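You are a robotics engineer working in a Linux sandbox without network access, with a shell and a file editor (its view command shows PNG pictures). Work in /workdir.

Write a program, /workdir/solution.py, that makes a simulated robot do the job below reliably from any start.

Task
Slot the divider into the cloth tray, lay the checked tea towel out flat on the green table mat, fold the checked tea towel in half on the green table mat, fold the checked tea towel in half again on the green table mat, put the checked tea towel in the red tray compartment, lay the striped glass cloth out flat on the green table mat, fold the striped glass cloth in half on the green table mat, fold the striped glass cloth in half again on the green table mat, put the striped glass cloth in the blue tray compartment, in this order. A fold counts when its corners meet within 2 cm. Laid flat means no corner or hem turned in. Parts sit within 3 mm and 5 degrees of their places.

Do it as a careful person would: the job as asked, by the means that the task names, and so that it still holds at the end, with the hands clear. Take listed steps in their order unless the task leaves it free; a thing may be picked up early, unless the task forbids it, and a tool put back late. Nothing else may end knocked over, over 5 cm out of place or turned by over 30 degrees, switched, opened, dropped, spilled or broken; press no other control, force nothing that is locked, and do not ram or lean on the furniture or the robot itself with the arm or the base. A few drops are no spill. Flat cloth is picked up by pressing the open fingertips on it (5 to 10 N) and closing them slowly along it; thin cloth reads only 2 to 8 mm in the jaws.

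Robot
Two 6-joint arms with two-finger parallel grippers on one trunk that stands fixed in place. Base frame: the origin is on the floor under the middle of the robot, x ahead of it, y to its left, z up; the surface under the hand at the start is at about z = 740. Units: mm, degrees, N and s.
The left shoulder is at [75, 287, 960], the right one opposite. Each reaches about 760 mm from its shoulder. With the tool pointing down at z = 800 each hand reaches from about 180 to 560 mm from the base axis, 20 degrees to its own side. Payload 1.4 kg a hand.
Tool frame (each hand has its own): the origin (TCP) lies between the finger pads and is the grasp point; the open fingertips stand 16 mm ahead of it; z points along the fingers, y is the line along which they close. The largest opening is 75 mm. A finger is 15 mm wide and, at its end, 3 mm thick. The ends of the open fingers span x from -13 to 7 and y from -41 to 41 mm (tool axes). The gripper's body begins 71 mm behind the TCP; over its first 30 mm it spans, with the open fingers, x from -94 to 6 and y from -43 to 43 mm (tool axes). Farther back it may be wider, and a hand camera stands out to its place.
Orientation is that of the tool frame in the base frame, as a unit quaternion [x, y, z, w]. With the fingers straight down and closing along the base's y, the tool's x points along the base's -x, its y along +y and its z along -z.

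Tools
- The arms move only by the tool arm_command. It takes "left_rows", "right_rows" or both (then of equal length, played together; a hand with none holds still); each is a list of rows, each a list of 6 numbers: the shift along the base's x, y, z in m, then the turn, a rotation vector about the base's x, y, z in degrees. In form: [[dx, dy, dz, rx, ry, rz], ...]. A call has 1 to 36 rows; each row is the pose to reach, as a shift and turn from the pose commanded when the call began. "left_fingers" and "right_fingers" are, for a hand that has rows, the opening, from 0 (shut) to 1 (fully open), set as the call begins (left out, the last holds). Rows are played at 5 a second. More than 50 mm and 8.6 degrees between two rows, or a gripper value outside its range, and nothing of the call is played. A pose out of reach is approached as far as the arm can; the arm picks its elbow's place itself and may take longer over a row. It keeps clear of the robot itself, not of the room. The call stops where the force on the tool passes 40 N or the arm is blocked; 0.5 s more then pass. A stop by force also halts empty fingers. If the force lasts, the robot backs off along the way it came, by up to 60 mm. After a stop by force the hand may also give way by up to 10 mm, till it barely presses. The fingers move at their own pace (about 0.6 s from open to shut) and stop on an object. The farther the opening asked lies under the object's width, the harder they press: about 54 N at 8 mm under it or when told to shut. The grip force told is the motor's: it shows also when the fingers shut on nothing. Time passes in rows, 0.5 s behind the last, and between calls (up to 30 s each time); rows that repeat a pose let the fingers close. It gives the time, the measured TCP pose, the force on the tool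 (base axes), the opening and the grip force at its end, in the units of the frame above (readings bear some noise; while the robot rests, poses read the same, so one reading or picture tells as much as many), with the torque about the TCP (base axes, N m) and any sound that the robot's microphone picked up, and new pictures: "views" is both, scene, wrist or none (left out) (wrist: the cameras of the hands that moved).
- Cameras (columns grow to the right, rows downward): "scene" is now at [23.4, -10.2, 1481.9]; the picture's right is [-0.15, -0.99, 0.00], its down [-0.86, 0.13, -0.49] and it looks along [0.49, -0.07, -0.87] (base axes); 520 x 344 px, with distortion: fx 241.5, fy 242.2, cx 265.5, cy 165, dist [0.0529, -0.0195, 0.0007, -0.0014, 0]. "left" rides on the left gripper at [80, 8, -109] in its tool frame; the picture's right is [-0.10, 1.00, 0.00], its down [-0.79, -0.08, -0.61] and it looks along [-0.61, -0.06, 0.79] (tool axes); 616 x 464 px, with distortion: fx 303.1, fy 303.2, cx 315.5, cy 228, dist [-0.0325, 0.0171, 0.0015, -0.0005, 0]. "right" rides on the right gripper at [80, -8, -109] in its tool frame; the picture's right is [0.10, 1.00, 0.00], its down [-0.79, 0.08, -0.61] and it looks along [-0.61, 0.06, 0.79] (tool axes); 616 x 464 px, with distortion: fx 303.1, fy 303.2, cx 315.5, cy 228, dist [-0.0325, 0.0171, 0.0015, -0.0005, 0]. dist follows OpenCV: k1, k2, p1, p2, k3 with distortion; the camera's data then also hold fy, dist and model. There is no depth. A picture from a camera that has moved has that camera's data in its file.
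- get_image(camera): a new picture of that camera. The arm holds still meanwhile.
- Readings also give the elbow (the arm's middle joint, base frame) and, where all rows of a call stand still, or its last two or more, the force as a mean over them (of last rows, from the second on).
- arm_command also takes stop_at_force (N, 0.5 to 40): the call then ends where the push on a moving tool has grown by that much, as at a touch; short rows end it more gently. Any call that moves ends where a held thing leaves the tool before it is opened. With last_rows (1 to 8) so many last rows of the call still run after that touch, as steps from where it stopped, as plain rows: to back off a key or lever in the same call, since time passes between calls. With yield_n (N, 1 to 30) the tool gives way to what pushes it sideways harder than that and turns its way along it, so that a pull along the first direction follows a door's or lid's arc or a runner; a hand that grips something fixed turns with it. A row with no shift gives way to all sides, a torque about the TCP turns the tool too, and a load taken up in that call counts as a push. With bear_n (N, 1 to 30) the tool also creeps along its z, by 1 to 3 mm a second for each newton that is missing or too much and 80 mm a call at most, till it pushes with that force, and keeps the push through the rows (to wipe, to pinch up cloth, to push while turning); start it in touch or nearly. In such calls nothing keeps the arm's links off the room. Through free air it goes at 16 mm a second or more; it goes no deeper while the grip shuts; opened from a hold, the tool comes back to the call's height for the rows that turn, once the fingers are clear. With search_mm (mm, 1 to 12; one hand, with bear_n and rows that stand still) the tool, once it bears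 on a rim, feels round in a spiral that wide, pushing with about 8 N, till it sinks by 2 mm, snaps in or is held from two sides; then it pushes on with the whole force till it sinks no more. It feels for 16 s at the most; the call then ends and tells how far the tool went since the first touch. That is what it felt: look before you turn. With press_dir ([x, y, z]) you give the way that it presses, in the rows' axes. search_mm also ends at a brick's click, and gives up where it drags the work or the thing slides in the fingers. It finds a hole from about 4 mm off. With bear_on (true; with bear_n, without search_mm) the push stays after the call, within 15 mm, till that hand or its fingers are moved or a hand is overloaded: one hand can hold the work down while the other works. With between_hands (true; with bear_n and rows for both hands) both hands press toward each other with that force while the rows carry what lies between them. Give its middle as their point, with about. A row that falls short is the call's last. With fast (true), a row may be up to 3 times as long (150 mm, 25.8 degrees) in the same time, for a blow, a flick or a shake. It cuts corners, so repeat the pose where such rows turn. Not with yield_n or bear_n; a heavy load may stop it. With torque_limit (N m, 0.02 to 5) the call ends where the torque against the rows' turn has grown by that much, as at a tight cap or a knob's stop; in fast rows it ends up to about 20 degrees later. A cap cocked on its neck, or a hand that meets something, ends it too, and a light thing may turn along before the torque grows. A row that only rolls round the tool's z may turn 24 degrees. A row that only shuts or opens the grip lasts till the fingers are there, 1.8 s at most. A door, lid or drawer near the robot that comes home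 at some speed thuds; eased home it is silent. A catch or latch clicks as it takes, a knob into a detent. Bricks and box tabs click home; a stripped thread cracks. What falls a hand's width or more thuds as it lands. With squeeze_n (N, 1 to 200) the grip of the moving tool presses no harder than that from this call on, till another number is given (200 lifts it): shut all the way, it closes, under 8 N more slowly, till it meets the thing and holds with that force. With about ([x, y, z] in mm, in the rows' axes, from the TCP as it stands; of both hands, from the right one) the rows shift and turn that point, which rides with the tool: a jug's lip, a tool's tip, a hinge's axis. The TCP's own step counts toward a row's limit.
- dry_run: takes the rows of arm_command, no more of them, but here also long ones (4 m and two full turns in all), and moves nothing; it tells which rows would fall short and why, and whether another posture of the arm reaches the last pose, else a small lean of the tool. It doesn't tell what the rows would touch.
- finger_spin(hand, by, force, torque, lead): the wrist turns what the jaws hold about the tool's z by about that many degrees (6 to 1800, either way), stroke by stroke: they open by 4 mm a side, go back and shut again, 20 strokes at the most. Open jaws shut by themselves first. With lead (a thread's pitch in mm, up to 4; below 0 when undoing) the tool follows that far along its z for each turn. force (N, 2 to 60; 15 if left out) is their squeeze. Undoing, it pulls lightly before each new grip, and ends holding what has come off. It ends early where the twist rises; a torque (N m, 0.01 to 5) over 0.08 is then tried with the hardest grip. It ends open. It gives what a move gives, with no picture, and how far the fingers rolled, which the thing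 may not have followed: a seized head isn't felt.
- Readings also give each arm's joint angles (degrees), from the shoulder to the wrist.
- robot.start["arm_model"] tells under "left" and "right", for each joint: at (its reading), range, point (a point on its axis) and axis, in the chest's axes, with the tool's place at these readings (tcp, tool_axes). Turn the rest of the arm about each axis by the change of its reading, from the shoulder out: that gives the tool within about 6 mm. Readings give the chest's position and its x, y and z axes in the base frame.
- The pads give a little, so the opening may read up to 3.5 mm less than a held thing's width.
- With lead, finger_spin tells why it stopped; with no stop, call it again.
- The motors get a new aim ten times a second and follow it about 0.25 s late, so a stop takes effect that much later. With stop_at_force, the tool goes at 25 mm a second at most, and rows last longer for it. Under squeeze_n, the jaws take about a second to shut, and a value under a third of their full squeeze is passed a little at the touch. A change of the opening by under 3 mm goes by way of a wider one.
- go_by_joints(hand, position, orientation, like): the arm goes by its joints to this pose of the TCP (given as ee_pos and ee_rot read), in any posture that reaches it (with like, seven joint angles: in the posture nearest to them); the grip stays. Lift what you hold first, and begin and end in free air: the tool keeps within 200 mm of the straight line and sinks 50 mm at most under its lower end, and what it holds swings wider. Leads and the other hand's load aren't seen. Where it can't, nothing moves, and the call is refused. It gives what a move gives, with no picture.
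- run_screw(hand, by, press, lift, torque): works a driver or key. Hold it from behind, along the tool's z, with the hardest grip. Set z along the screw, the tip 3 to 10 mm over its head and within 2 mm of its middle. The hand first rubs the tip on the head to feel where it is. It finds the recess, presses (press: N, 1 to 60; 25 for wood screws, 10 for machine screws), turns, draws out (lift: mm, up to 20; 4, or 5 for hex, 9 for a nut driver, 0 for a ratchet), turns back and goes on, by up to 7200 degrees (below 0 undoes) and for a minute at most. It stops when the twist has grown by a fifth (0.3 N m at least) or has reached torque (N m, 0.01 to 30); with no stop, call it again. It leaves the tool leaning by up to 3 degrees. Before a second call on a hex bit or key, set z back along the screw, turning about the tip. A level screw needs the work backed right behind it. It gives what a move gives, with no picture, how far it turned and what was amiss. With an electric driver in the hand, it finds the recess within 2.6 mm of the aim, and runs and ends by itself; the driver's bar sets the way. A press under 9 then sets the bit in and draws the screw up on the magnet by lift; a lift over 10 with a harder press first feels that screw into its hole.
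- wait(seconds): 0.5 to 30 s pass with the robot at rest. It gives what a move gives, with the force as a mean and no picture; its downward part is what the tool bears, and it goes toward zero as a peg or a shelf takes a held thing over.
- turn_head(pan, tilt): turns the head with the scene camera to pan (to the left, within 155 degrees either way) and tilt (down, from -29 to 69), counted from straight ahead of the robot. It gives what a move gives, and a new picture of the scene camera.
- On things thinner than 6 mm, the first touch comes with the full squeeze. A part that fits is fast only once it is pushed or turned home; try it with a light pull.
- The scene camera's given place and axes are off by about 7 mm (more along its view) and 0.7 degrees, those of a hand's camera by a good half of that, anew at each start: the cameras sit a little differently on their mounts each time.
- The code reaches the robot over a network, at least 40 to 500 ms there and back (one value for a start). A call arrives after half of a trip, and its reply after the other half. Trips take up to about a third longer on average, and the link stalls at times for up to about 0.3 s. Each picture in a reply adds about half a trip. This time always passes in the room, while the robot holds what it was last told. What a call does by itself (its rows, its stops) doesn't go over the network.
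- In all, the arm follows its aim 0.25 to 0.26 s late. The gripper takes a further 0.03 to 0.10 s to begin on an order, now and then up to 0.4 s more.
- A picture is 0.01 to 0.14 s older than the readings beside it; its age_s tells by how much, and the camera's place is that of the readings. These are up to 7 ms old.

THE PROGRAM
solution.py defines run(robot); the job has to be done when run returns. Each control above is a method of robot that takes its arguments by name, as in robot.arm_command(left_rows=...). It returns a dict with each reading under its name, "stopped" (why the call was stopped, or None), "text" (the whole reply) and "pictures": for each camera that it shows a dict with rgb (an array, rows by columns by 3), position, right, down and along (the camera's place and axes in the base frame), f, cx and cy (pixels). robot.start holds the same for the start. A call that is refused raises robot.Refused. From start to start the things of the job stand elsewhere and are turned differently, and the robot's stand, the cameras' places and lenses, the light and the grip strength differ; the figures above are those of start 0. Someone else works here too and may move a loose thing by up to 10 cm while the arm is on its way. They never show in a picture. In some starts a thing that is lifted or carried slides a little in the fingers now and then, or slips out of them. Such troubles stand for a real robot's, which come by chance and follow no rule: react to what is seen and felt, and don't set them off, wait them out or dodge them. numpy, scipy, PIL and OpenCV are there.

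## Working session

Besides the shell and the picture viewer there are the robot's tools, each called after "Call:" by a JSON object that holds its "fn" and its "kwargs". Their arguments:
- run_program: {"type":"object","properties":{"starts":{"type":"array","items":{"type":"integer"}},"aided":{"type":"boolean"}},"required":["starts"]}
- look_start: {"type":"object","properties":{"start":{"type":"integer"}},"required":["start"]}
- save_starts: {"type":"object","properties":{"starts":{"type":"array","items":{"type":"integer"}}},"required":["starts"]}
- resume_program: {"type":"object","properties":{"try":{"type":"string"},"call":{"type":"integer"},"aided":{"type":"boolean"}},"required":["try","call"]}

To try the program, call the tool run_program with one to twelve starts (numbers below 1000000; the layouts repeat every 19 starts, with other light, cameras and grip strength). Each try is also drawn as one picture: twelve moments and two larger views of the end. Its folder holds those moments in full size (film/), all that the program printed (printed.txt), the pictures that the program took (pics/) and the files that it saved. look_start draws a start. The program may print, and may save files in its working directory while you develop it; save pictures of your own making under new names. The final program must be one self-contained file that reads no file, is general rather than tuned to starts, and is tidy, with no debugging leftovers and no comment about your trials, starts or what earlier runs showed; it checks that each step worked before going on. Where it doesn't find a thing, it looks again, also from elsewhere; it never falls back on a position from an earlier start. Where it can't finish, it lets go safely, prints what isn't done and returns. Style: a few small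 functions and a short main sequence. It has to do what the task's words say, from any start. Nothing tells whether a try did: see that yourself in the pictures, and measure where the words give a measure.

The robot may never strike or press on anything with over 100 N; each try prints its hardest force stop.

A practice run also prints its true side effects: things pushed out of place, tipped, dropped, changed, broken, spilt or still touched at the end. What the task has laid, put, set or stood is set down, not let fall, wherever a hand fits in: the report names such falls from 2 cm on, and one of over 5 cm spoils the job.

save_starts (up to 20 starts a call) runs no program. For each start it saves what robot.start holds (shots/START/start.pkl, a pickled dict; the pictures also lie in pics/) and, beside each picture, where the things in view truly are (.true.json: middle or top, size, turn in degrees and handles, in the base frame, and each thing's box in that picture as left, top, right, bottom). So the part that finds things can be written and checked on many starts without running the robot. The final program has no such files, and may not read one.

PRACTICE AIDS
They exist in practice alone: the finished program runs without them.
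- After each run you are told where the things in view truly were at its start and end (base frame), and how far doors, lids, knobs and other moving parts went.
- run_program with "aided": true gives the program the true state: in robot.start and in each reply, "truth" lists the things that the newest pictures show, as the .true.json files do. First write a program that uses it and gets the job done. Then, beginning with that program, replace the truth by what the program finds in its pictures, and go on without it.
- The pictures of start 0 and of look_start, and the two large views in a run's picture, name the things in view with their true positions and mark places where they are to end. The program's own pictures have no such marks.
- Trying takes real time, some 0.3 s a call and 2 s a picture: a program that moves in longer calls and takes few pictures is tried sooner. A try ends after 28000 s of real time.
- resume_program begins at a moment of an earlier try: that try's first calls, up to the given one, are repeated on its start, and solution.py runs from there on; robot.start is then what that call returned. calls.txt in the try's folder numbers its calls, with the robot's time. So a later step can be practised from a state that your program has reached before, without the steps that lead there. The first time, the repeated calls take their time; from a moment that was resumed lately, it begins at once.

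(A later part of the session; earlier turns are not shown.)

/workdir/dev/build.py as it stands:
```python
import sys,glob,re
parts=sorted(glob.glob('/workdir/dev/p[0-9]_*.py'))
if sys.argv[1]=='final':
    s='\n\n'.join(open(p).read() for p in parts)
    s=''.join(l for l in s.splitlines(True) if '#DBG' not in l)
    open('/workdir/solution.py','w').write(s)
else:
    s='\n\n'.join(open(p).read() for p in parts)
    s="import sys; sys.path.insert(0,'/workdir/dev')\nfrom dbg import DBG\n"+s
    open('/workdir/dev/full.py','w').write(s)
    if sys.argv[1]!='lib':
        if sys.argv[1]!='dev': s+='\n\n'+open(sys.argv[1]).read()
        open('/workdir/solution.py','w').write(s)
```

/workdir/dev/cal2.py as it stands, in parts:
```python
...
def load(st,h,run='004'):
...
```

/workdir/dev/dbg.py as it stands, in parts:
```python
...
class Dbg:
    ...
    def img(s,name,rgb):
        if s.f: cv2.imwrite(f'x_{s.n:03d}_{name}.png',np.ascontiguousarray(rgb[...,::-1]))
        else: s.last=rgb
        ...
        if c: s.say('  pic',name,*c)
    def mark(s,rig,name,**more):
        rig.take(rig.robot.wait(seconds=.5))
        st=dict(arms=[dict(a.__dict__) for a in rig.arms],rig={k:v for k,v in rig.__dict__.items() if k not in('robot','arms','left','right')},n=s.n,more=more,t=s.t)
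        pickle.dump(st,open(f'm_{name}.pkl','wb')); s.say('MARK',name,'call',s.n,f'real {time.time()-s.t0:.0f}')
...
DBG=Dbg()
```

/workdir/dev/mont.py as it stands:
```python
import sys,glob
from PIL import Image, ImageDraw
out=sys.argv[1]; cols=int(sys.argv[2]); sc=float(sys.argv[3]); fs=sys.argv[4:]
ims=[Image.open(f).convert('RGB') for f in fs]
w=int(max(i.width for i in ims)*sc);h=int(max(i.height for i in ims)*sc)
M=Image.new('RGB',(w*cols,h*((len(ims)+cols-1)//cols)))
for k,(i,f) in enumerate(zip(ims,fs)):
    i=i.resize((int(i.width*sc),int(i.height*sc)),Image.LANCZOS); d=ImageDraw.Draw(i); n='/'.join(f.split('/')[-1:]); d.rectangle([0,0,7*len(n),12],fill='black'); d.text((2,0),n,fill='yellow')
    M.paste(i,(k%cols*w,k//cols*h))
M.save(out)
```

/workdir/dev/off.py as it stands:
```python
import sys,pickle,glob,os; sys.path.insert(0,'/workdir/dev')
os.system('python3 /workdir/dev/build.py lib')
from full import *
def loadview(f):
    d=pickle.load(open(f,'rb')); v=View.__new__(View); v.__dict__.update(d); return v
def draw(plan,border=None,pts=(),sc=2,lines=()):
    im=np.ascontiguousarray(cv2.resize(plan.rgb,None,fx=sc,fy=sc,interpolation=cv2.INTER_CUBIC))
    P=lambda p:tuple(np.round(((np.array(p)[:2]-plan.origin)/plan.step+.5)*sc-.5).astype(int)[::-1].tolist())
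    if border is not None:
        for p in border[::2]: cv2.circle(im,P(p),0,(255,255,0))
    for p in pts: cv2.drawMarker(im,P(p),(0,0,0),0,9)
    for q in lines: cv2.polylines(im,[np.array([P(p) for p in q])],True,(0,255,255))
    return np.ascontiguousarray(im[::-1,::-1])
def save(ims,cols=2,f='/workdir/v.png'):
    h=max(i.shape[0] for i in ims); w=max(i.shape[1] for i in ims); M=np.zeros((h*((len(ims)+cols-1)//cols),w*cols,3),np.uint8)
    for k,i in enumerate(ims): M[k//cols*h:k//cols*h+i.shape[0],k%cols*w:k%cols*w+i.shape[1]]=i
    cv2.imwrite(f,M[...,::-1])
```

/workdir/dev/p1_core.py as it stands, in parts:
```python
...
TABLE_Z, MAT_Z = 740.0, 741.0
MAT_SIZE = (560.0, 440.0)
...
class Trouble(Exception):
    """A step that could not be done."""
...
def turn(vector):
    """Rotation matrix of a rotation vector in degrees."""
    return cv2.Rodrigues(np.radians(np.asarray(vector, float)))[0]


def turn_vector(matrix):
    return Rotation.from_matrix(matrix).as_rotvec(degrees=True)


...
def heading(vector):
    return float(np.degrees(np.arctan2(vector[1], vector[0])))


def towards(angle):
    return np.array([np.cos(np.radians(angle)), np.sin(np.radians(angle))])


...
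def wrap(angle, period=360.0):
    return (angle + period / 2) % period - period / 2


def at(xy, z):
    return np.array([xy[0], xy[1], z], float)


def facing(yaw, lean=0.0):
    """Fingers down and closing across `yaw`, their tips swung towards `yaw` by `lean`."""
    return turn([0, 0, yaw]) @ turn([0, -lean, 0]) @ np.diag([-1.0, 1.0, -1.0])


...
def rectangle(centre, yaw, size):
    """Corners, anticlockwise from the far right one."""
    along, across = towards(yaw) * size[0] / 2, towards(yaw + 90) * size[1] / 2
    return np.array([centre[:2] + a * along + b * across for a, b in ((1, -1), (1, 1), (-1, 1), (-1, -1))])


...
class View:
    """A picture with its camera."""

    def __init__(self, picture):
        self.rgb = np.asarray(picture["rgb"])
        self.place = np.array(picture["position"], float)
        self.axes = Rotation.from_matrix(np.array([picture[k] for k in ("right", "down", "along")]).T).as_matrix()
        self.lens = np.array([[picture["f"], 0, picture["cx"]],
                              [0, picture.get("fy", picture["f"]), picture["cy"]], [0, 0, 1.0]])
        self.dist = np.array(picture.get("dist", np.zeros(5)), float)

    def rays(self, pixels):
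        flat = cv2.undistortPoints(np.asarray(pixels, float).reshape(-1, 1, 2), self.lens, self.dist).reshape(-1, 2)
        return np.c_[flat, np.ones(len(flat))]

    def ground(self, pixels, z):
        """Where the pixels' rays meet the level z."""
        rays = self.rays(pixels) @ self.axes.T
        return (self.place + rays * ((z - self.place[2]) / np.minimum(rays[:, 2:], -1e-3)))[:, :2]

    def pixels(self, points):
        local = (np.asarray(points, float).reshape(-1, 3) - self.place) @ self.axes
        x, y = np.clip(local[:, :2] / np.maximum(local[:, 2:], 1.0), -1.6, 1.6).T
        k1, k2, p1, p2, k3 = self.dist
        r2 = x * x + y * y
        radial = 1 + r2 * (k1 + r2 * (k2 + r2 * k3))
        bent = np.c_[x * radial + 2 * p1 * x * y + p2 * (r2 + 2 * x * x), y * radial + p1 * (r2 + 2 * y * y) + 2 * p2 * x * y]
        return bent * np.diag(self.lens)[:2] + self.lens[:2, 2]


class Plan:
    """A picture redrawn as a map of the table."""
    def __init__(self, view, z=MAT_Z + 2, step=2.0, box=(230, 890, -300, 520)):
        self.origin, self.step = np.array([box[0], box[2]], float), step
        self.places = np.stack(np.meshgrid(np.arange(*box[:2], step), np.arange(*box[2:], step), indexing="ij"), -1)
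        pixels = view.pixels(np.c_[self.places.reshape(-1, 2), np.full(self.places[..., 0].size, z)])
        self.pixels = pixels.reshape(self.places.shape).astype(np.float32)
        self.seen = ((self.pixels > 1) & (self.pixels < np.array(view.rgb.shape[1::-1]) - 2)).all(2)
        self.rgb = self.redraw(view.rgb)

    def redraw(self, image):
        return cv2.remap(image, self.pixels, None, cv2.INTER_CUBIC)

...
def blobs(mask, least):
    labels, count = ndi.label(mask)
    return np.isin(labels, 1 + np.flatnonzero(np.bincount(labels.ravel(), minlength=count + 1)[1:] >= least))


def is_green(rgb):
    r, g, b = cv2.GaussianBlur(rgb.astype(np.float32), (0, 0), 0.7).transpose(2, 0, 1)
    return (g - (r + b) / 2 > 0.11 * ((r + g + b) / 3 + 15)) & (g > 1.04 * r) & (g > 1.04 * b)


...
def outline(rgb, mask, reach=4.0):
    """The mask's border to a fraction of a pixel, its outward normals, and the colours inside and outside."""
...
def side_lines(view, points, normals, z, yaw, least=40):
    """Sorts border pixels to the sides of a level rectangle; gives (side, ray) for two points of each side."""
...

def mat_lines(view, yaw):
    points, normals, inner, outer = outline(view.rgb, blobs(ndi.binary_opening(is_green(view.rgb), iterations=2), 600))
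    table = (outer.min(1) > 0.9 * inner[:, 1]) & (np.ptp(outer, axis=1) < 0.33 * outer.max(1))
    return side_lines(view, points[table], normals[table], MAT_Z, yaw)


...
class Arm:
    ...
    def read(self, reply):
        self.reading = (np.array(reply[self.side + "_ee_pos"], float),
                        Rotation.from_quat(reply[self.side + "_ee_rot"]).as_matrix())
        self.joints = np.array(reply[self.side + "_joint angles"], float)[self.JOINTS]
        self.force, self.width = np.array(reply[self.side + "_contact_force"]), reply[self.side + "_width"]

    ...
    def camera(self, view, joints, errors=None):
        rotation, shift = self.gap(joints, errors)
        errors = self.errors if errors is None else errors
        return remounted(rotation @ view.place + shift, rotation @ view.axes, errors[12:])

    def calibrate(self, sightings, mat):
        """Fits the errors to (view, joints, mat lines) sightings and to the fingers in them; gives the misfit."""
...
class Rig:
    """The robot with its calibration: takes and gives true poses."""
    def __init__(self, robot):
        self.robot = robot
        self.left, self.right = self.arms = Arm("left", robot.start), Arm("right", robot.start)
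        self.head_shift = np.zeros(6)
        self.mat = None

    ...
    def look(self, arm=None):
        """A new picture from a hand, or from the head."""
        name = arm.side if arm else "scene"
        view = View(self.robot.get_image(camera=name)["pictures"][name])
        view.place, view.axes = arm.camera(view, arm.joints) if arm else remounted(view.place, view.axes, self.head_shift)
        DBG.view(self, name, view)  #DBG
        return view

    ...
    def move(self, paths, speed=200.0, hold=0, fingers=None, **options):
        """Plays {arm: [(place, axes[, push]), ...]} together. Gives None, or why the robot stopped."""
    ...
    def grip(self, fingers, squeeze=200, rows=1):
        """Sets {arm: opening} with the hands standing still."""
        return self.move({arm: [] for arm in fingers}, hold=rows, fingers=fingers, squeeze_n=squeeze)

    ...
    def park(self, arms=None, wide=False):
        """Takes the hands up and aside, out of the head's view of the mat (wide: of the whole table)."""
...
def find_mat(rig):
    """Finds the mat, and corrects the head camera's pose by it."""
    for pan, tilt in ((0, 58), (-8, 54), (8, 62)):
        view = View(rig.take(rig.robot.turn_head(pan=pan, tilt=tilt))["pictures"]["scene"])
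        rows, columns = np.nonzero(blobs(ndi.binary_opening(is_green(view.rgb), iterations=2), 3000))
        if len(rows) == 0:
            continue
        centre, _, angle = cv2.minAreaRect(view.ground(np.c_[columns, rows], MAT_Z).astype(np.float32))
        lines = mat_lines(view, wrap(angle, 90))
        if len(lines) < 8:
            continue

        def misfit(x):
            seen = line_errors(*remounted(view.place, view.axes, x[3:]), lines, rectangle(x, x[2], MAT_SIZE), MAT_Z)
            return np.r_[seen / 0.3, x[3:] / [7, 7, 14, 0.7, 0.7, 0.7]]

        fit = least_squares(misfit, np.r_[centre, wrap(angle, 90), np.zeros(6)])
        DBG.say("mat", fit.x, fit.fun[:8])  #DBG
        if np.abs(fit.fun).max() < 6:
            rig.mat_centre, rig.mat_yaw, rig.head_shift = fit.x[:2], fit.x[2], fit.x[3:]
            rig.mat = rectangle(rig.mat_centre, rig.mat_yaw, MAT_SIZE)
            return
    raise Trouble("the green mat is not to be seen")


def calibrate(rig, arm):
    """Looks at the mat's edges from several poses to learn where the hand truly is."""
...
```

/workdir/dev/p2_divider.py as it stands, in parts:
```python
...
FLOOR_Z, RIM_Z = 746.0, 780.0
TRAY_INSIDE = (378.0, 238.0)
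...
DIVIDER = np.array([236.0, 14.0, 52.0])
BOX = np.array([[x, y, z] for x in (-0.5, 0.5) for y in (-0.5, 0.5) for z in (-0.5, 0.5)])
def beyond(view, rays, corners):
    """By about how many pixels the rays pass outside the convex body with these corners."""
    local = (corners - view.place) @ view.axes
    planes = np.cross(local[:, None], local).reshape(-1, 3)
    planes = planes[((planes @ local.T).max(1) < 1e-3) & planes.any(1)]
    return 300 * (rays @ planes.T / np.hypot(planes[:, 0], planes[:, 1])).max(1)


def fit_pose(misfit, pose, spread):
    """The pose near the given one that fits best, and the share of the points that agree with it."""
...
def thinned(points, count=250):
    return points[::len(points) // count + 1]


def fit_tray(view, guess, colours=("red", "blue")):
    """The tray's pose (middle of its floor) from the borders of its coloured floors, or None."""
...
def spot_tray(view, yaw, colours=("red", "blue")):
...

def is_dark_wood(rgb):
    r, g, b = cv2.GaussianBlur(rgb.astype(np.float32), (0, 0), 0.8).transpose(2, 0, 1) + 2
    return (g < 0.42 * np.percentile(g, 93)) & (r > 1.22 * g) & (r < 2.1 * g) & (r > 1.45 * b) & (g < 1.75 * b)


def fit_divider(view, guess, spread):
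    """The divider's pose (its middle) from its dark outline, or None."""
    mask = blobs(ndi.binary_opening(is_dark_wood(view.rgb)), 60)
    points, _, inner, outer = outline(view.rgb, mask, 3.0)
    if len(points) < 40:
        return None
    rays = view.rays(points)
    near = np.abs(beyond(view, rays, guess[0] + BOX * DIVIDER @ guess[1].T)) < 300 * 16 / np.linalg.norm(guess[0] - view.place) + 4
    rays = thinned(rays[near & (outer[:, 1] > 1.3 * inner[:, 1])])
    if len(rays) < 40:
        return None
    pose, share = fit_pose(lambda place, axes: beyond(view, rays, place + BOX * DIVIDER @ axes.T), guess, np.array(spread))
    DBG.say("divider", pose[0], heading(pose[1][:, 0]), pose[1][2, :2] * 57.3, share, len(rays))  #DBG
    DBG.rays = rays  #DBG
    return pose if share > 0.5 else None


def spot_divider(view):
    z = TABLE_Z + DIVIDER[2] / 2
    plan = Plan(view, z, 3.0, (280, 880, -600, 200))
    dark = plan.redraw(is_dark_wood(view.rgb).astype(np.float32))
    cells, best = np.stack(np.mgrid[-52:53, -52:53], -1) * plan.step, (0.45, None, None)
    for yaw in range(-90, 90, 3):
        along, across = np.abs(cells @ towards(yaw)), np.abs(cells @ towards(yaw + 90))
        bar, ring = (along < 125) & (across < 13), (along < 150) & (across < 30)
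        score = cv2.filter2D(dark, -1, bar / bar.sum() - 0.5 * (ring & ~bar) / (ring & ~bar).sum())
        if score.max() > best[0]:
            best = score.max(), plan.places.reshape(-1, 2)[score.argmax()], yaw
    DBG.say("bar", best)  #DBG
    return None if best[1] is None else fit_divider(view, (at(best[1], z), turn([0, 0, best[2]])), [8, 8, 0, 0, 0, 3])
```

View /workdir/v.png

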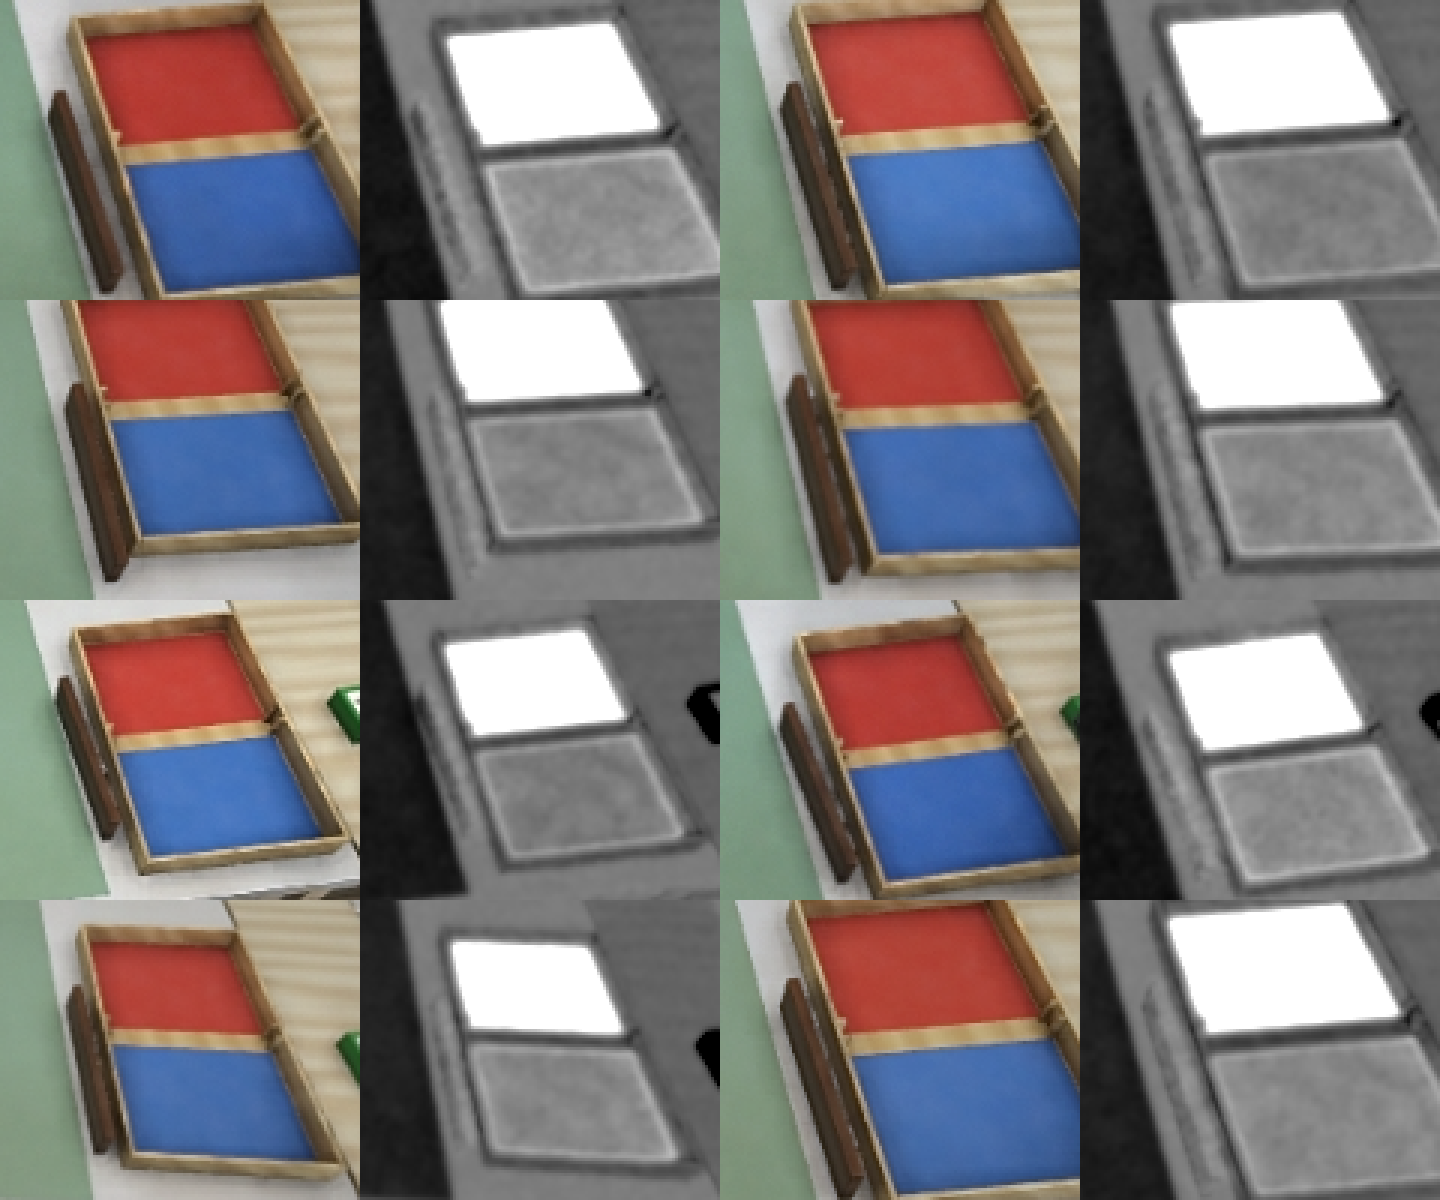

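```bash
cd /workdir; python3 - <<'EOF'
c=open('dev/p1_core.py').read()
c=c.replace('''    def __init__(self, picture):
        self.rgb = np.asarray(picture["rgb"])
''','''    def __init__(self, picture, white=WHITE):
        self.rgb = np.clip(np.asarray(picture["rgb"]) * (WHITE / white), 0, 255).astype(np.uint8)
''').replace('''    """A picture with its camera."""''','''    """A picture with its camera; `white` is the colour that this camera gives the table."""''')
c=c.replace('''UP = np''','''WHITE = 190.0                                       # the table's grey level in a balanced picture
UP = np''')
c=c.replace('''def mat_lines(view, yaw):
    points, normals, inner, outer = outline(view.rgb, blobs(ndi.binary_opening(is_green(view.rgb), iterations=2), 600))
    table = (outer.min(1) > 0.9 * inner[:, 1]) & (np.ptp(outer, axis=1) < 0.33 * outer.max(1))
    return side_lines(view, points[table], normals[table], MAT_Z, yaw)
''','''def mat_border(view):
    """Where the mat meets the bare table: pixels, outward normals and the table's colours."""
    points, normals, inner, outer = outline(view.rgb, blobs(ndi.binary_opening(is_green(view.rgb), iterations=2), 600))
    table = (outer.min(1) > 0.9 * inner[:, 1]) & (np.ptp(outer, axis=1) < 0.33 * outer.max(1))
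    return points[table], normals[table], outer[table]


def mat_lines(view, yaw):
    return side_lines(view, *mat_border(view)[:2], MAT_Z, yaw)


def table_colour(views):
    return np.percentile(np.vstack([mat_border(view)[2] for view in views]), 60, axis=0)
''')
c=c.replace('''        self.head_shift = np.zeros(6)
''','''        self.head_shift, self.whites = np.zeros(6), {}
''').replace('''["pictures"][name])
        view.place, view.axes = arm''','''["pictures"][name], self.whites[name])
        view.place, view.axes = arm''')
c=c.replace('''            rig.mat = rectangle(rig.mat_centre, rig.mat_yaw, MAT_SIZE)
''','''            rig.mat, rig.whites["scene"] = rectangle(rig.mat_centre, rig.mat_yaw, MAT_SIZE), table_colour([view])
''').replace('''>= 24:
            return
''','''>= 24:
            rig.whites[arm.side] = table_colour([s[0] for s in sightings])
            return
''')
c+='''

def search(rig, finder, name, arm):
    """What the finder makes of the head's picture, or else of the hand's from several places."""
    for place in (None, None, (250, 250, 1030), (330, 100, 1030), (250, 400, 1030)):
        if place:
            rig.move({arm: [(np.array(place) * [1.0, arm.sign, 1.0], facing(0, -8))]}, hold=2)
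        found = finder(rig.look(arm if place else None))
        if found is not None:
            return found
        if not place:
            rig.park(wide=True)
    raise Trouble(f"the {name} is not to be seen")
'''
open('dev/p1_core.py','w').write(c)
s=open('dev/p2_divider.py').read()
s=s[:s.index('def is_dark_wood')]+'''def is_dark_wood(rgb):
    r, g, b = cv2.GaussianBlur(rgb.astype(np.float32), (0, 0), 0.8).transpose(2, 0, 1) + 2
    return (g < 85) & (r > 1.02 * g) & (r < 2 * g) & (r > 1.22 * b) & (g > b)


def off_tray(view, rays, tray):
    shell = tray[0] + (BOX * [TRAY_INSIDE[0] + 12, TRAY_INSIDE[1] + 12, RIM_Z - TABLE_Z] + 14 * UP) @ tray[1].T
    return beyond(view, rays, shell) > 1.5


def fit_divider(view, guess, spread, tray=None):
    """The divider's pose (its middle) from its dark outline, leaving out what may be the tray's wall; or None."""
    points, _, inner, outer = outline(view.rgb, blobs(ndi.binary_opening(is_dark_wood(view.rgb)), 60), 3.0)
    if len(points) < 40:
        return None
    rays = view.rays(points)
    near = np.abs(beyond(view, rays, guess[0] + BOX * DIVIDER @ guess[1].T)) < 4 + 4500 / np.linalg.norm(guess[0] - view.place)
    rays = thinned(rays[near & (outer.max(1) > 1.25 * inner.max(1)) & (tray is None or off_tray(view, rays, tray))])
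    if len(rays) < 40:
        return None
    pose, share = fit_pose(lambda place, axes: beyond(view, rays, place + BOX * DIVIDER @ axes.T), guess, np.array(spread))
    DBG.say("divider", pose[0], heading(pose[1][:, 0]), pose[1][2, :2] * 57.3, share, len(rays))  #DBG
    DBG.box(view, rays, pose[0] + BOX * DIVIDER @ pose[1].T)  #DBG
    return pose if share > 0.45 else None


def spot_divider(view, tray):
    """The divider where it stands outside the tray."""
    z = TABLE_Z + DIVIDER[2] / 2
    plan = Plan(view, z, 3.0, (280, 880, -600, 200))
    free = off_tray(view, view.rays(plan.pixels), tray).reshape(plan.seen.shape)
    dark = plan.redraw(is_dark_wood(view.rgb).astype(np.float32)) * free
    cells, best = np.stack(np.mgrid[-52:53, -52:53], -1) * plan.step, (0.35, None, None)
    for yaw in range(-90, 90, 2):
        along, across = np.abs(cells @ towards(yaw)), np.abs(cells @ towards(yaw + 90))
        bar, ring = (along < 130) & (across < 13), (along < 150) & (across < 30)
        score = cv2.filter2D(dark, -1, bar / bar.sum() - 0.5 * (ring & ~bar) / (ring & ~bar).sum())
        if score.max() > best[0]:
            best = score.max(), plan.places.reshape(-1, 2)[score.argmax()], yaw
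    DBG.say("bar", best)  #DBG
    return None if best[1] is None else fit_divider(view, (at(best[1], z), turn([0, 0, best[2]])), [8, 8, 0, 0, 0, 3], tray)


# How the hand holds the divider: from above, near the end that its camera sees.
HOLD = np.array([-48.0, 0.0, 19.0]), facing(0, 25)


def joined(pose, relative):
    return pose[0] + pose[1] @ relative[0], pose[1] @ relative[1]


def inverse(pose):
    return -pose[1].T @ pose[0], pose[1].T


def raised(pose, height):
    return pose[0] + height * UP, pose[1]


def take_divider(rig, tray):
    """Grips the divider; tells whether it is in the fingers."""
    arm = rig.right
    divider = search(rig, lambda view: spot_divider(view, tray), "divider", arm)
    for height in (50, 38):
        rig.move({arm: [raised(joined(divider, HOLD), height)]}, hold=2, fingers={arm: 34}, squeeze_n=200)
        divider = fit_divider(rig.look(arm), divider, [8, 8, 0, 0, 0, 3], tray)
        if divider is None:
            return False
    if rig.move({arm: [joined(divider, HOLD)]}, speed=60, hold=1):
        return False
    rig.grip({arm: 0}, rows=3)
    return 9 < arm.width < 17


def slot_pose(tray, along=0.0, across=0.0, lift=0.0, tilt=0.0, swing=0.0):
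    """A pose of the divider, counted from its seat at the lower corner of the end by the mat."""
    seat, corner = tray[1] @ turn([0, 0, -90]), DIVIDER * [0.5, 0, 0.5]
    axes = seat @ turn([0, 0, swing]) @ turn([0, -tilt, 0])
    return tray[0] + seat @ [along - corner[0], across, lift] + axes @ corner, axes


def slot_state(tray, pose):
    """The five numbers of slot_pose for a pose of the divider."""
    place, axes = joined(inverse(slot_pose(tray)), pose)
    corner = DIVIDER * [0.5, 0, 0.5]
    return np.r_[place + corner - axes @ corner, np.degrees(np.arcsin(axes[2, 0])), heading(axes[:, 0])]


def insert_divider(rig, tray):
    """Sets one end of the held divider into its slot, draws it to the wall and lowers the other end."""
    arm, held, depth = rig.right, inverse(HOLD), RIM_Z - FLOOR_Z

    def go(states, **options):
        rig.move({arm: [joined(slot_pose(tray, *state), inverse(held)) for state in states]}, **options)
        now = slot_state(tray, joined(arm.pose, held))
        DBG.say("slot", np.array(states[-1], float), now)  #DBG
        return now

    rig.move({arm: [raised(arm.aim, 55)]}, speed=80)
    go([(5, 35, depth + 14, 4, 0)], speed=120, hold=2)
    view = rig.look(arm)
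    tray = fit_tray(view, tray) or tray
    seen = fit_divider(view, joined(arm.pose, held), [4, 1, 2, 0, 1.5, 0.7])
    if seen:
        held = joined(inverse(arm.pose), seen)
    DBG.say("held", joined(HOLD, held)[0], turn_vector(joined(HOLD, held)[1]))  #DBG
    go([(5, 0, depth + 10, 4, 0)], speed=60, hold=2)
    rig.look(arm)  #DBG
    go([(5, 3 * (-1) ** k * (k < 7), depth + 3 - 2 * k, 4, 0) for k in range(8)], hold=1)
    go([(-5, 0, depth - 12, 4, 0)], speed=25, hold=1)
    rig.look(arm)  #DBG
    go([(-5, 0, depth - 12 - 0.6 * k, 4 - 0.4 * k, 1.2 * (-1) ** k * (k < 10)) for k in range(11)], hold=1)
    now = go([(0, 0, -4, 0, 0)], speed=30, hold=2)
    rig.look(arm)  #DBG
    return abs(now[2]) < 6 and abs(now[2] + np.radians(now[3]) * DIVIDER[0]) < 12


def slot_divider(rig):
    arm = rig.right
    tray = search(rig, lambda view: spot_tray(view, rig.mat_yaw), "tray", arm)
    DBG.say("took", take_divider(rig, tray))
    DBG.say("in", insert_divider(rig, tray))
    rig.grip({arm: 40})
    rig.move({arm: [raised(arm.aim, 60), (at(tray[0][:2] - [130, 0], 880), facing(0, 0))]}, hold=2)
    view = rig.look(arm)
    tray = fit_tray(view, tray) or tray
    seen = fit_divider(view, slot_pose(tray), [0, 0, 5, 0, 3, 0])
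    rig.park(wide=True)
    rig.look()
'''
open('dev/p2_divider.py','w').write(s)
d=open('dev/dbg.py').read()
d=d.replace("    def mark(",'''    def box(s,view,rays,corners):
        im=np.ascontiguousarray(view.rgb.copy())
        for i in range(8):
            for j in (1,2,4):
                if not i&j: cv2.polylines(im,[np.round(view.pixels(np.linspace(corners[i],corners[i+j],12))*16).astype(np.int32)],False,(0,255,255),1,cv2.LINE_8,4)
        for u,v in view.pixels(view.place+100*rays@view.axes.T).round().astype(int): im[v%im.shape[0],u%im.shape[1]]=(255,0,255)
        s.img('box',im)
    def mark(''')
open('dev/dbg.py','w').write(d)
EOF
cat > dev/e5.py <<'EOF'
def run(robot):
    rig=Rig(DBG.wrap(robot)); DBG.watch=''
    rig.park(wide=True); find_mat(rig); calibrate(rig,rig.right); rig.park(wide=True)
    DBG.mark(rig,'calr')
    slot_divider(rig)
EOF
cat > /tmp/t.py <<'EOF'
exec(open('/workdir/dev/off.py').read())
import json,io
ims=[]; DBG.say=lambda *a:print('    ',*[np.round(x,2) if isinstance(x,float) else x for x in a[1:]],end='')
for s in range(2,19):
    st=pickle.load(open(f'shots/{s}/start.pkl','rb')); v=View(st['pictures']['scene']); v=View(st['pictures']['scene'],table_colour([v]))
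    t={x['name']:x for x in json.load(open(glob.glob(f'shots/{s}/pics/*scene.true.json')[0]))['things']}
    say=DBG.say; DBG.say=lambda *a:0; tr=spot_tray(v,0); DBG.say=say
    d=spot_divider(v,tr)
    print('\n',s,'REL',d and d[0]-tr[0],np.array(t['tray divider']['centre'])-t['cloth tray']['centre'],t['tray divider']['yaw']-t['cloth tray']['yaw']-90, d and round(heading(d[1][:,0])-heading(tr[1][:,0]),1))
EOF
python3 /tmp/t.py | grep REL | cut -c1-80; python3 dev/build.py dev/e5.py
```

```text
 2 REL [-51.6 164.5  20. ] [-49. 166.   6.] 2.0 1.9
 3 REL [ -2.7 158.9  20. ] [ -4. 164.   6.] -2.0 -3.0
 4 REL [ 72.6 161.9  20. ] [ 71. 166.   6.] -2.0 -2.5
 5 REL [-69.3 161.1  20. ] [-71. 160.   6.] -2.0 -2.0
 6 REL [-30.3 153.7  20. ] [-30. 155.   6.] 1.0 1.7
 7 REL [-57.2 147.7  20. ] [-58. 154.   6.] 1.0 0.9
 8 REL [-104.7  144.9   20. ] [-106.  149.    6.] 0.0 -0.2
 9 REL [-85.1 155.8  20. ] [-84. 155.   6.] 0.0 -0.0
 10 REL [-55.7 161.3  20. ] [-57. 164.   6.] 2.0 1.7
 11 REL [-25.5 155.4  20. ] [-22. 156.   6.] 3.0 2.7
 12 REL [-50.8 157.3  20. ] [-49. 160.   6.] 3.0 3.9
 13 REL [-59.1 150.5  20. ] [-59. 152.   6.] 1.0 1.1
 14 REL [-55.6 157.8  20. ] [-54. 155.   6.] 2.0 1.9
 15 REL [-66.2 152.6  20. ] [-63. 155.   6.] 0.0 0.0
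 16 REL [-58.3 156.2  20. ] [-55. 155.   6.] 1.0 1.0
 17 REL [-118.1  165.5   20. ] [-82. 163.   6.] -1.0 -1.7
 18 REL [ 32.6 164.1  20. ] [ 33. 164.   6.] -1.0 -1.8
```

Call:
{"fn": "run_program", "kwargs": {"starts": [1,4,8,12], "aided": true}}

```text
start 1: the program ran to its end; ended at 89 s after 52 calls; force stops 0; side effects: none; picture: runs/015_start1/film.png
truly, at the start (base frame, mm): cloth tray middle [502.0, -422.0, 760.0], turned -91.0 degrees; tray divider middle [465.0, -266.0, 766.0], turned -3.0 degrees; checked tea towel middle [607.0, 301.0, 754.0]; green table mat top [575.0, -30.0, 741.0], turned -90.0 degrees; red tray compartment top [600.0, -423.0, 746.0], turned -91.0 degrees; striped glass cloth middle [398.0, 305.0, 750.0]; blue tray compartment top [404.0, -420.0, 746.0], turned -91.0 degrees
truly, at the end (base frame, mm): cloth tray middle [502.0, -422.0, 760.0], turned -91.0 degrees; tray divider middle [504.0, -413.0, 789.0], turned -91.0 degrees; checked tea towel middle [607.0, 301.0, 754.0]; green table mat top [575.0, -30.0, 741.0], turned -90.0 degrees; red tray compartment top [600.0, -423.0, 746.0], turned -91.0 degrees; striped glass cloth middle [398.0, 305.0, 750.0]; blue tray compartment top [404.0, -420.0, 746.0], turned -91.0 degrees; lemon curd jar middle [385.0, -660.0, 766.0], turned -90.0 degrees; plum jam jar middle [375.0, -755.0, 766.0], turned -90.0 degrees; shortbread box middle [505.0, -660.0, 756.0], turned 3.0 degrees; fudge box middle [490.0, -750.0, 755.0], turned -4.0 degrees

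start 4: the program ran to its end; ended at 76 s after 52 calls; force stops 0; side effects: none; picture: runs/015_start4/film.png
truly, at the start (base frame, mm): cloth tray middle [499.0, -427.0, 760.0], turned -89.0 degrees; tray divider middle [570.0, -261.0, 766.0], turned -1.0 degrees; checked tea towel middle [607.0, 301.0, 754.0]; green table mat top [575.0, -30.0, 741.0], turned -90.0 degrees; red tray compartment top [597.0, -425.0, 746.0], turned -89.0 degrees; striped glass cloth middle [397.0, 305.0, 750.0]; blue tray compartment top [401.0, -428.0, 746.0], turned -89.0 degrees; lemon curd jar middle [385.0, -660.0, 766.0], turned -90.0 degrees; plum jam jar middle [375.0, -755.0, 766.0], turned -90.0 degrees; shortbread box middle [505.0, -660.0, 756.0], turned 3.0 degrees; fudge box middle [490.0, -750.0, 755.0], turned -4.0 degrees
truly, at the end (base frame, mm): cloth tray middle [499.0, -426.0, 760.0], turned -89.0 degrees; tray divider middle [499.0, -417.0, 790.0], turned -88.0 degrees; checked tea towel middle [607.0, 301.0, 754.0]; green table mat top [575.0, -30.0, 741.0], turned -90.0 degrees; red tray compartment top [597.0, -425.0, 746.0], turned -89.0 degrees; striped glass cloth middle [397.0, 305.0, 750.0]; blue tray compartment top [401.0, -428.0, 746.0], turned -89.0 degrees; lemon curd jar middle [385.0, -660.0, 766.0], turned -90.0 degrees; plum jam jar middle [375.0, -755.0, 766.0], turned -90.0 degrees; shortbread box middle [505.0, -660.0, 756.0], turned 3.0 degrees; fudge box middle [490.0, -750.0, 755.0], turned -4.0 degrees

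start 8: the program ran to its end; ended at 68 s after 52 calls; force stops 0; side effects: none; picture: runs/015_start8/film.png
truly, at the start (base frame, mm): cloth tray middle [573.0, -420.0, 760.0], turned -90.0 degrees; tray divider middle [467.0, -271.0, 766.0], turned 0.0 degrees; checked tea towel middle [607.0, 301.0, 754.0]; green table mat top [575.0, -30.0, 741.0], turned -90.0 degrees; red tray compartment top [671.0, -420.0, 746.0], turned -90.0 degrees; striped glass cloth middle [398.0, 305.0, 750.0]; blue tray compartment top [475.0, -421.0, 746.0], turned -90.0 degrees; lemon curd jar middle [385.0, -660.0, 766.0], turned -90.0 degrees; plum jam jar middle [375.0, -755.0, 766.0], turned -90.0 degrees; shortbread box middle [505.0, -660.0, 756.0], turned 3.0 degrees; fudge box middle [490.0, -750.0, 755.0], turned -4.0 degrees
truly, at the end (base frame, mm): cloth tray middle [573.0, -420.0, 760.0], turned -90.0 degrees; tray divider middle [575.0, -410.0, 790.0], turned -89.0 degrees; checked tea towel middle [607.0, 301.0, 754.0]; green table mat top [575.0, -30.0, 741.0], turned -90.0 degrees; red tray compartment top [671.0, -420.0, 746.0], turned -90.0 degrees; striped glass cloth middle [398.0, 305.0, 750.0]; blue tray compartment top [475.0, -421.0, 746.0], turned -90.0 degrees; lemon curd jar middle [385.0, -660.0, 766.0], turned -90.0 degrees; plum jam jar middle [375.0, -755.0, 766.0], turned -90.0 degrees; shortbread box middle [505.0, -660.0, 756.0], turned 3.0 degrees; fudge box middle [490.0, -750.0, 755.0], turned -4.0 degrees

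start 12: the program ran to its end; ended at 66 s after 52 calls; force stops 0; side effects: none; picture: runs/015_start12/film.png
truly, at the start (base frame, mm): cloth tray middle [505.0, -430.0, 760.0], turned -90.0 degrees; tray divider middle [456.0, -270.0, 766.0], turned 3.0 degrees; checked tea towel middle [607.0, 301.0, 754.0]; green table mat top [575.0, -30.0, 741.0], turned -90.0 degrees; red tray compartment top [603.0, -430.0, 746.0], turned -90.0 degrees; striped glass cloth middle [397.0, 305.0, 750.0]; blue tray compartment top [407.0, -430.0, 746.0], turned -90.0 degrees; lemon curd jar middle [385.0, -660.0, 766.0], turned -90.0 degrees; plum jam jar middle [375.0, -755.0, 766.0], turned -90.0 degrees; shortbread box middle [505.0, -660.0, 756.0], turned 3.0 degrees; fudge box middle [490.0, -750.0, 755.0], turned -4.0 degrees
truly, at the end (base frame, mm): cloth tray middle [505.0, -430.0, 760.0], turned -90.0 degrees; tray divider middle [506.0, -429.0, 789.0], turned -90.0 degrees; checked tea towel middle [607.0, 301.0, 754.0]; green table mat top [575.0, -30.0, 741.0], turned -90.0 degrees; red tray compartment top [603.0, -430.0, 746.0], turned -90.0 degrees; striped glass cloth middle [397.0, 305.0, 750.0]; blue tray compartment top [407.0, -430.0, 746.0], turned -90.0 degrees; lemon curd jar middle [385.0, -660.0, 766.0], turned -90.0 degrees; plum jam jar middle [375.0, -755.0, 766.0], turned -90.0 degrees; shortbread box middle [505.0, -660.0, 756.0], turned 3.0 degrees; fudge box middle [490.0, -750.0, 755.0], turned -4.0 degrees
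```

```bash
cd /workdir; for r in runs/015_*; do echo $r; sed -n '/MARK/,$p' $r/log.txt | grep -v ' \. ' | cut -c1-150; done; python3 dev/mont.py v.png 4 0.7 $(ls runs/015_start1/x_*.png | grep -v scene)
```

```text
runs/015_start1
[28 44s] MARK calr call 28 real 40
[29 44s] tray [ 507.2 -425.4  746. ] -0.31 0.99
[30 44s] bar (np.float32(0.8372198), array([ 472., -273.]), -2)
[30 44s] divider [ 470.1 -273.3  766. ] -2.13 [0. 0.] 1.0 66
[32 50s] divider [ 468.  -273.5  766. ] -1.67 [0. 0.] 1.0 135
[34 52s] divider [ 468.7 -274.5  766. ] -2.17 [0. 0.] 0.87 151
[36 57s] took True
[38 62s] slot [ 5. 35. 48.  4.  0.] [ 1.6 32.4 45.5  3.3  0.1]
[39 62s] tray [ 505.2 -431.5  746. ] -0.48 0.53
[39 62s] divider [ 539.4 -432.5  827. ] -89.66 [ 9.1 -0.3] 0.57 212
[39 62s] held [ 7.1 -0.5  2.4] [-0.  -5.9  0.5]
[40 65s] slot [ 5.  0. 44.  4.  0.] [ 2.3 -5.2 38.6  3.8  0.2]
[42 69s] slot [ 5.  0. 23.  4.  0.] [ 4.4 -0.2 25.1  3.9  0.3]
[43 70s] slot [-5.  0. 22.  4.  0.] [-2.5  1.9 24.9  4.   0.1]
[45 75s] slot [-5.  0. 16.  0.  0.] [-4.5  1.8 24.3  0.  -0.1]
[46 77s] slot [ 0.  0. -4.  0.  0.] [-2.1  2.1 21.7 -0.5  0.1]
[47 77s] in False
[50 84s] tray [ 506. -430.  746.] -0.38 0.67
[50 84s] divider [ 506.  -430.   787.3] -90.38 [-9.  0.] 0.37 189
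runs/015_start12
[28 32s] MARK calr call 28 real 34
[29 32s] tray [ 506.7 -425.5  746. ] 0.32 0.99
[30 32s] bar (np.float32(0.8963933), array([ 460., -270.]), 2)
[30 32s] divider [ 455.7 -267.9  766. ] 3.97 [0. 0.] 1.0 77
[32 36s] divider [ 456.  -268.2  766. ] 3.95 [0. 0.] 0.85 172
[34 38s] divider [ 455.1 -267.3  766. ] 4.57 [0. 0.] 0.95 177
[36 41s] took True
[38 46s] slot [ 5. 35. 48.  4.  0.] [ 1.8 32.  47.2  3.2  0.3]
[39 46s] tray [ 502.9 -428.4  746. ] 0.33 0.49
[39 46s] divider [ 542.7 -425.1  825.8] -88.71 [10.6 -0.5] 0.36 221
[39 46s] held [0. 0. 0.] [0. 0. 0.]
[40 48s] slot [ 5.  0. 44.  4.  0.] [ 0.9 -3.5 38.6  3.1  0.2]
[42 51s] slot [ 5.  0. 23.  4.  0.] [ 1.5  0.1 34.3  3.3  0.5]
[43 52s] slot [-5.  0. 22.  4.  0.] [-0.6  0.1 33.9  3.7  0.2]
[45 55s] slot [-5.  0. 16.  0.  0.] [-0.2  0.5 31.9  0.5  0.1]
[46 57s] slot [ 0.  0. -4.  0.  0.] [ 3.3  0.7 23.7  0.4  0.3]
[47 57s] in False
[50 62s] tray [ 503.3 -429.2  746. ] 0.49 0.64
[50 62s] divider [ 503.3 -429.2  786.2] -89.51 [5.3 0. ] 0.24 146
runs/015_start4
[28 37s] MARK calr call 28 real 37
[29 37s] tray [ 502.2 -423.1  746. ] 1.35 0.97
[30 37s] bar (np.float32(0.8888653), array([ 574., -261.]), -2)
[30 37s] divider [ 574.4 -260.   766. ] -1.16 [0. 0.] 1.0 96
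[32 43s] divider [ 566.4 -261.7  766. ] -0.72 [0. 0.] 0.99 146
[34 44s] divider [ 573.9 -262.7  766. ] -0.82 [0. 0.] 0.86 188
[36 48s] took True
[38 53s] slot [ 5. 35. 48.  4.  0.] [ 0.5 31.4 46.5  3.4  0.1]
[39 53s] tray [ 499.5 -433.6  746. ] 0.66 0.7
[39 53s] divider [ 532.5 -429.   824.8] -88.8 [10.1 -0.4] 0.6 227
[39 53s] held [ 7.8 -1.7 -1.1] [ 0.  -6.8 -0.3]
[40 56s] slot [ 5.  0. 44.  4.  0.] [ 3.  -3.3 37.6  4.  -0.1]
[42 59s] slot [ 5.  0. 23.  4.  0.] [ 3.3 -0.9 20.4  4.   0.3]
[43 60s] slot [-5.  0. 22.  4.  0.] [-1.7  0.7 20.9  3.9  0.1]
[45 64s] slot [-5.  0. 16.  0.  0.] [-6.4 -0.2 21.  -0.3  0.3]
[46 66s] slot [ 0.  0. -4.  0.  0.] [-5.7 -0.1 19.9 -0.7  0.5]
[47 66s] in False
[50 72s] tray [ 500.  -430.3  746. ] 0.81 0.5
[50 72s] divider [ 500.  -430.3  784.1] -89.19 [-7.8  0. ] 0.42 142
runs/015_start8
[28 33s] MARK calr call 28 real 35
[29 33s] tray [ 577.9 -416.8  746. ] 0.2 0.99
[30 33s] bar (np.float32(0.7341763), array([ 472., -267.]), -2)
[30 33s] divider [ 470.8 -269.7  766. ] -0.08 [0. 0.] 1.0 73
[32 38s] divider [ 466.9 -271.4  766. ] 0.03 [0. 0.] 0.99 159
[34 39s] divider [ 464.8 -271.   766. ] 0.44 [0. 0.] 0.94 169
[36 43s] took True
[38 48s] slot [ 5. 35. 48.  4.  0.] [ 1.  38.5 42.   4.3 -0.1]
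[39 48s] tray [ 559.7 -413.4  746. ] 4.35 0.42
[39 48s] divider [ 614.1 -428.1  820.2] -90.42 [4.9 7. ] 0.6 219
[39 48s] held [12.4  0.6 -3.4] [-0.  -0.7 -0.5]
[40 50s] slot [ 5.  0. 44.  4.  0.] [ 4.2 -2.7 39.5  3.7  0. ]
[42 53s] slot [ 5.  0. 23.  4.  0.] [ 4.1  1.3 29.2  3.7 -0.1]
[43 54s] slot [-5.  0. 22.  4.  0.] [-4.7  1.8 28.8  3.7  0.1]
[45 57s] slot [-5.  0. 16.  0.  0.] [-3.9  1.8 28.8 -0.1  0.2]
[46 59s] slot [ 0.  0. -4.  0.  0.] [ 0.2  2.4 20.6 -0.1  0.2]
[47 59s] in False
[50 64s] tray [ 577.2 -421.9  746. ] 0.58 0.71
[50 64s] divider [ 577.2 -421.9  786.7] -89.42 [-8.8  0. ] 0.32 243
```

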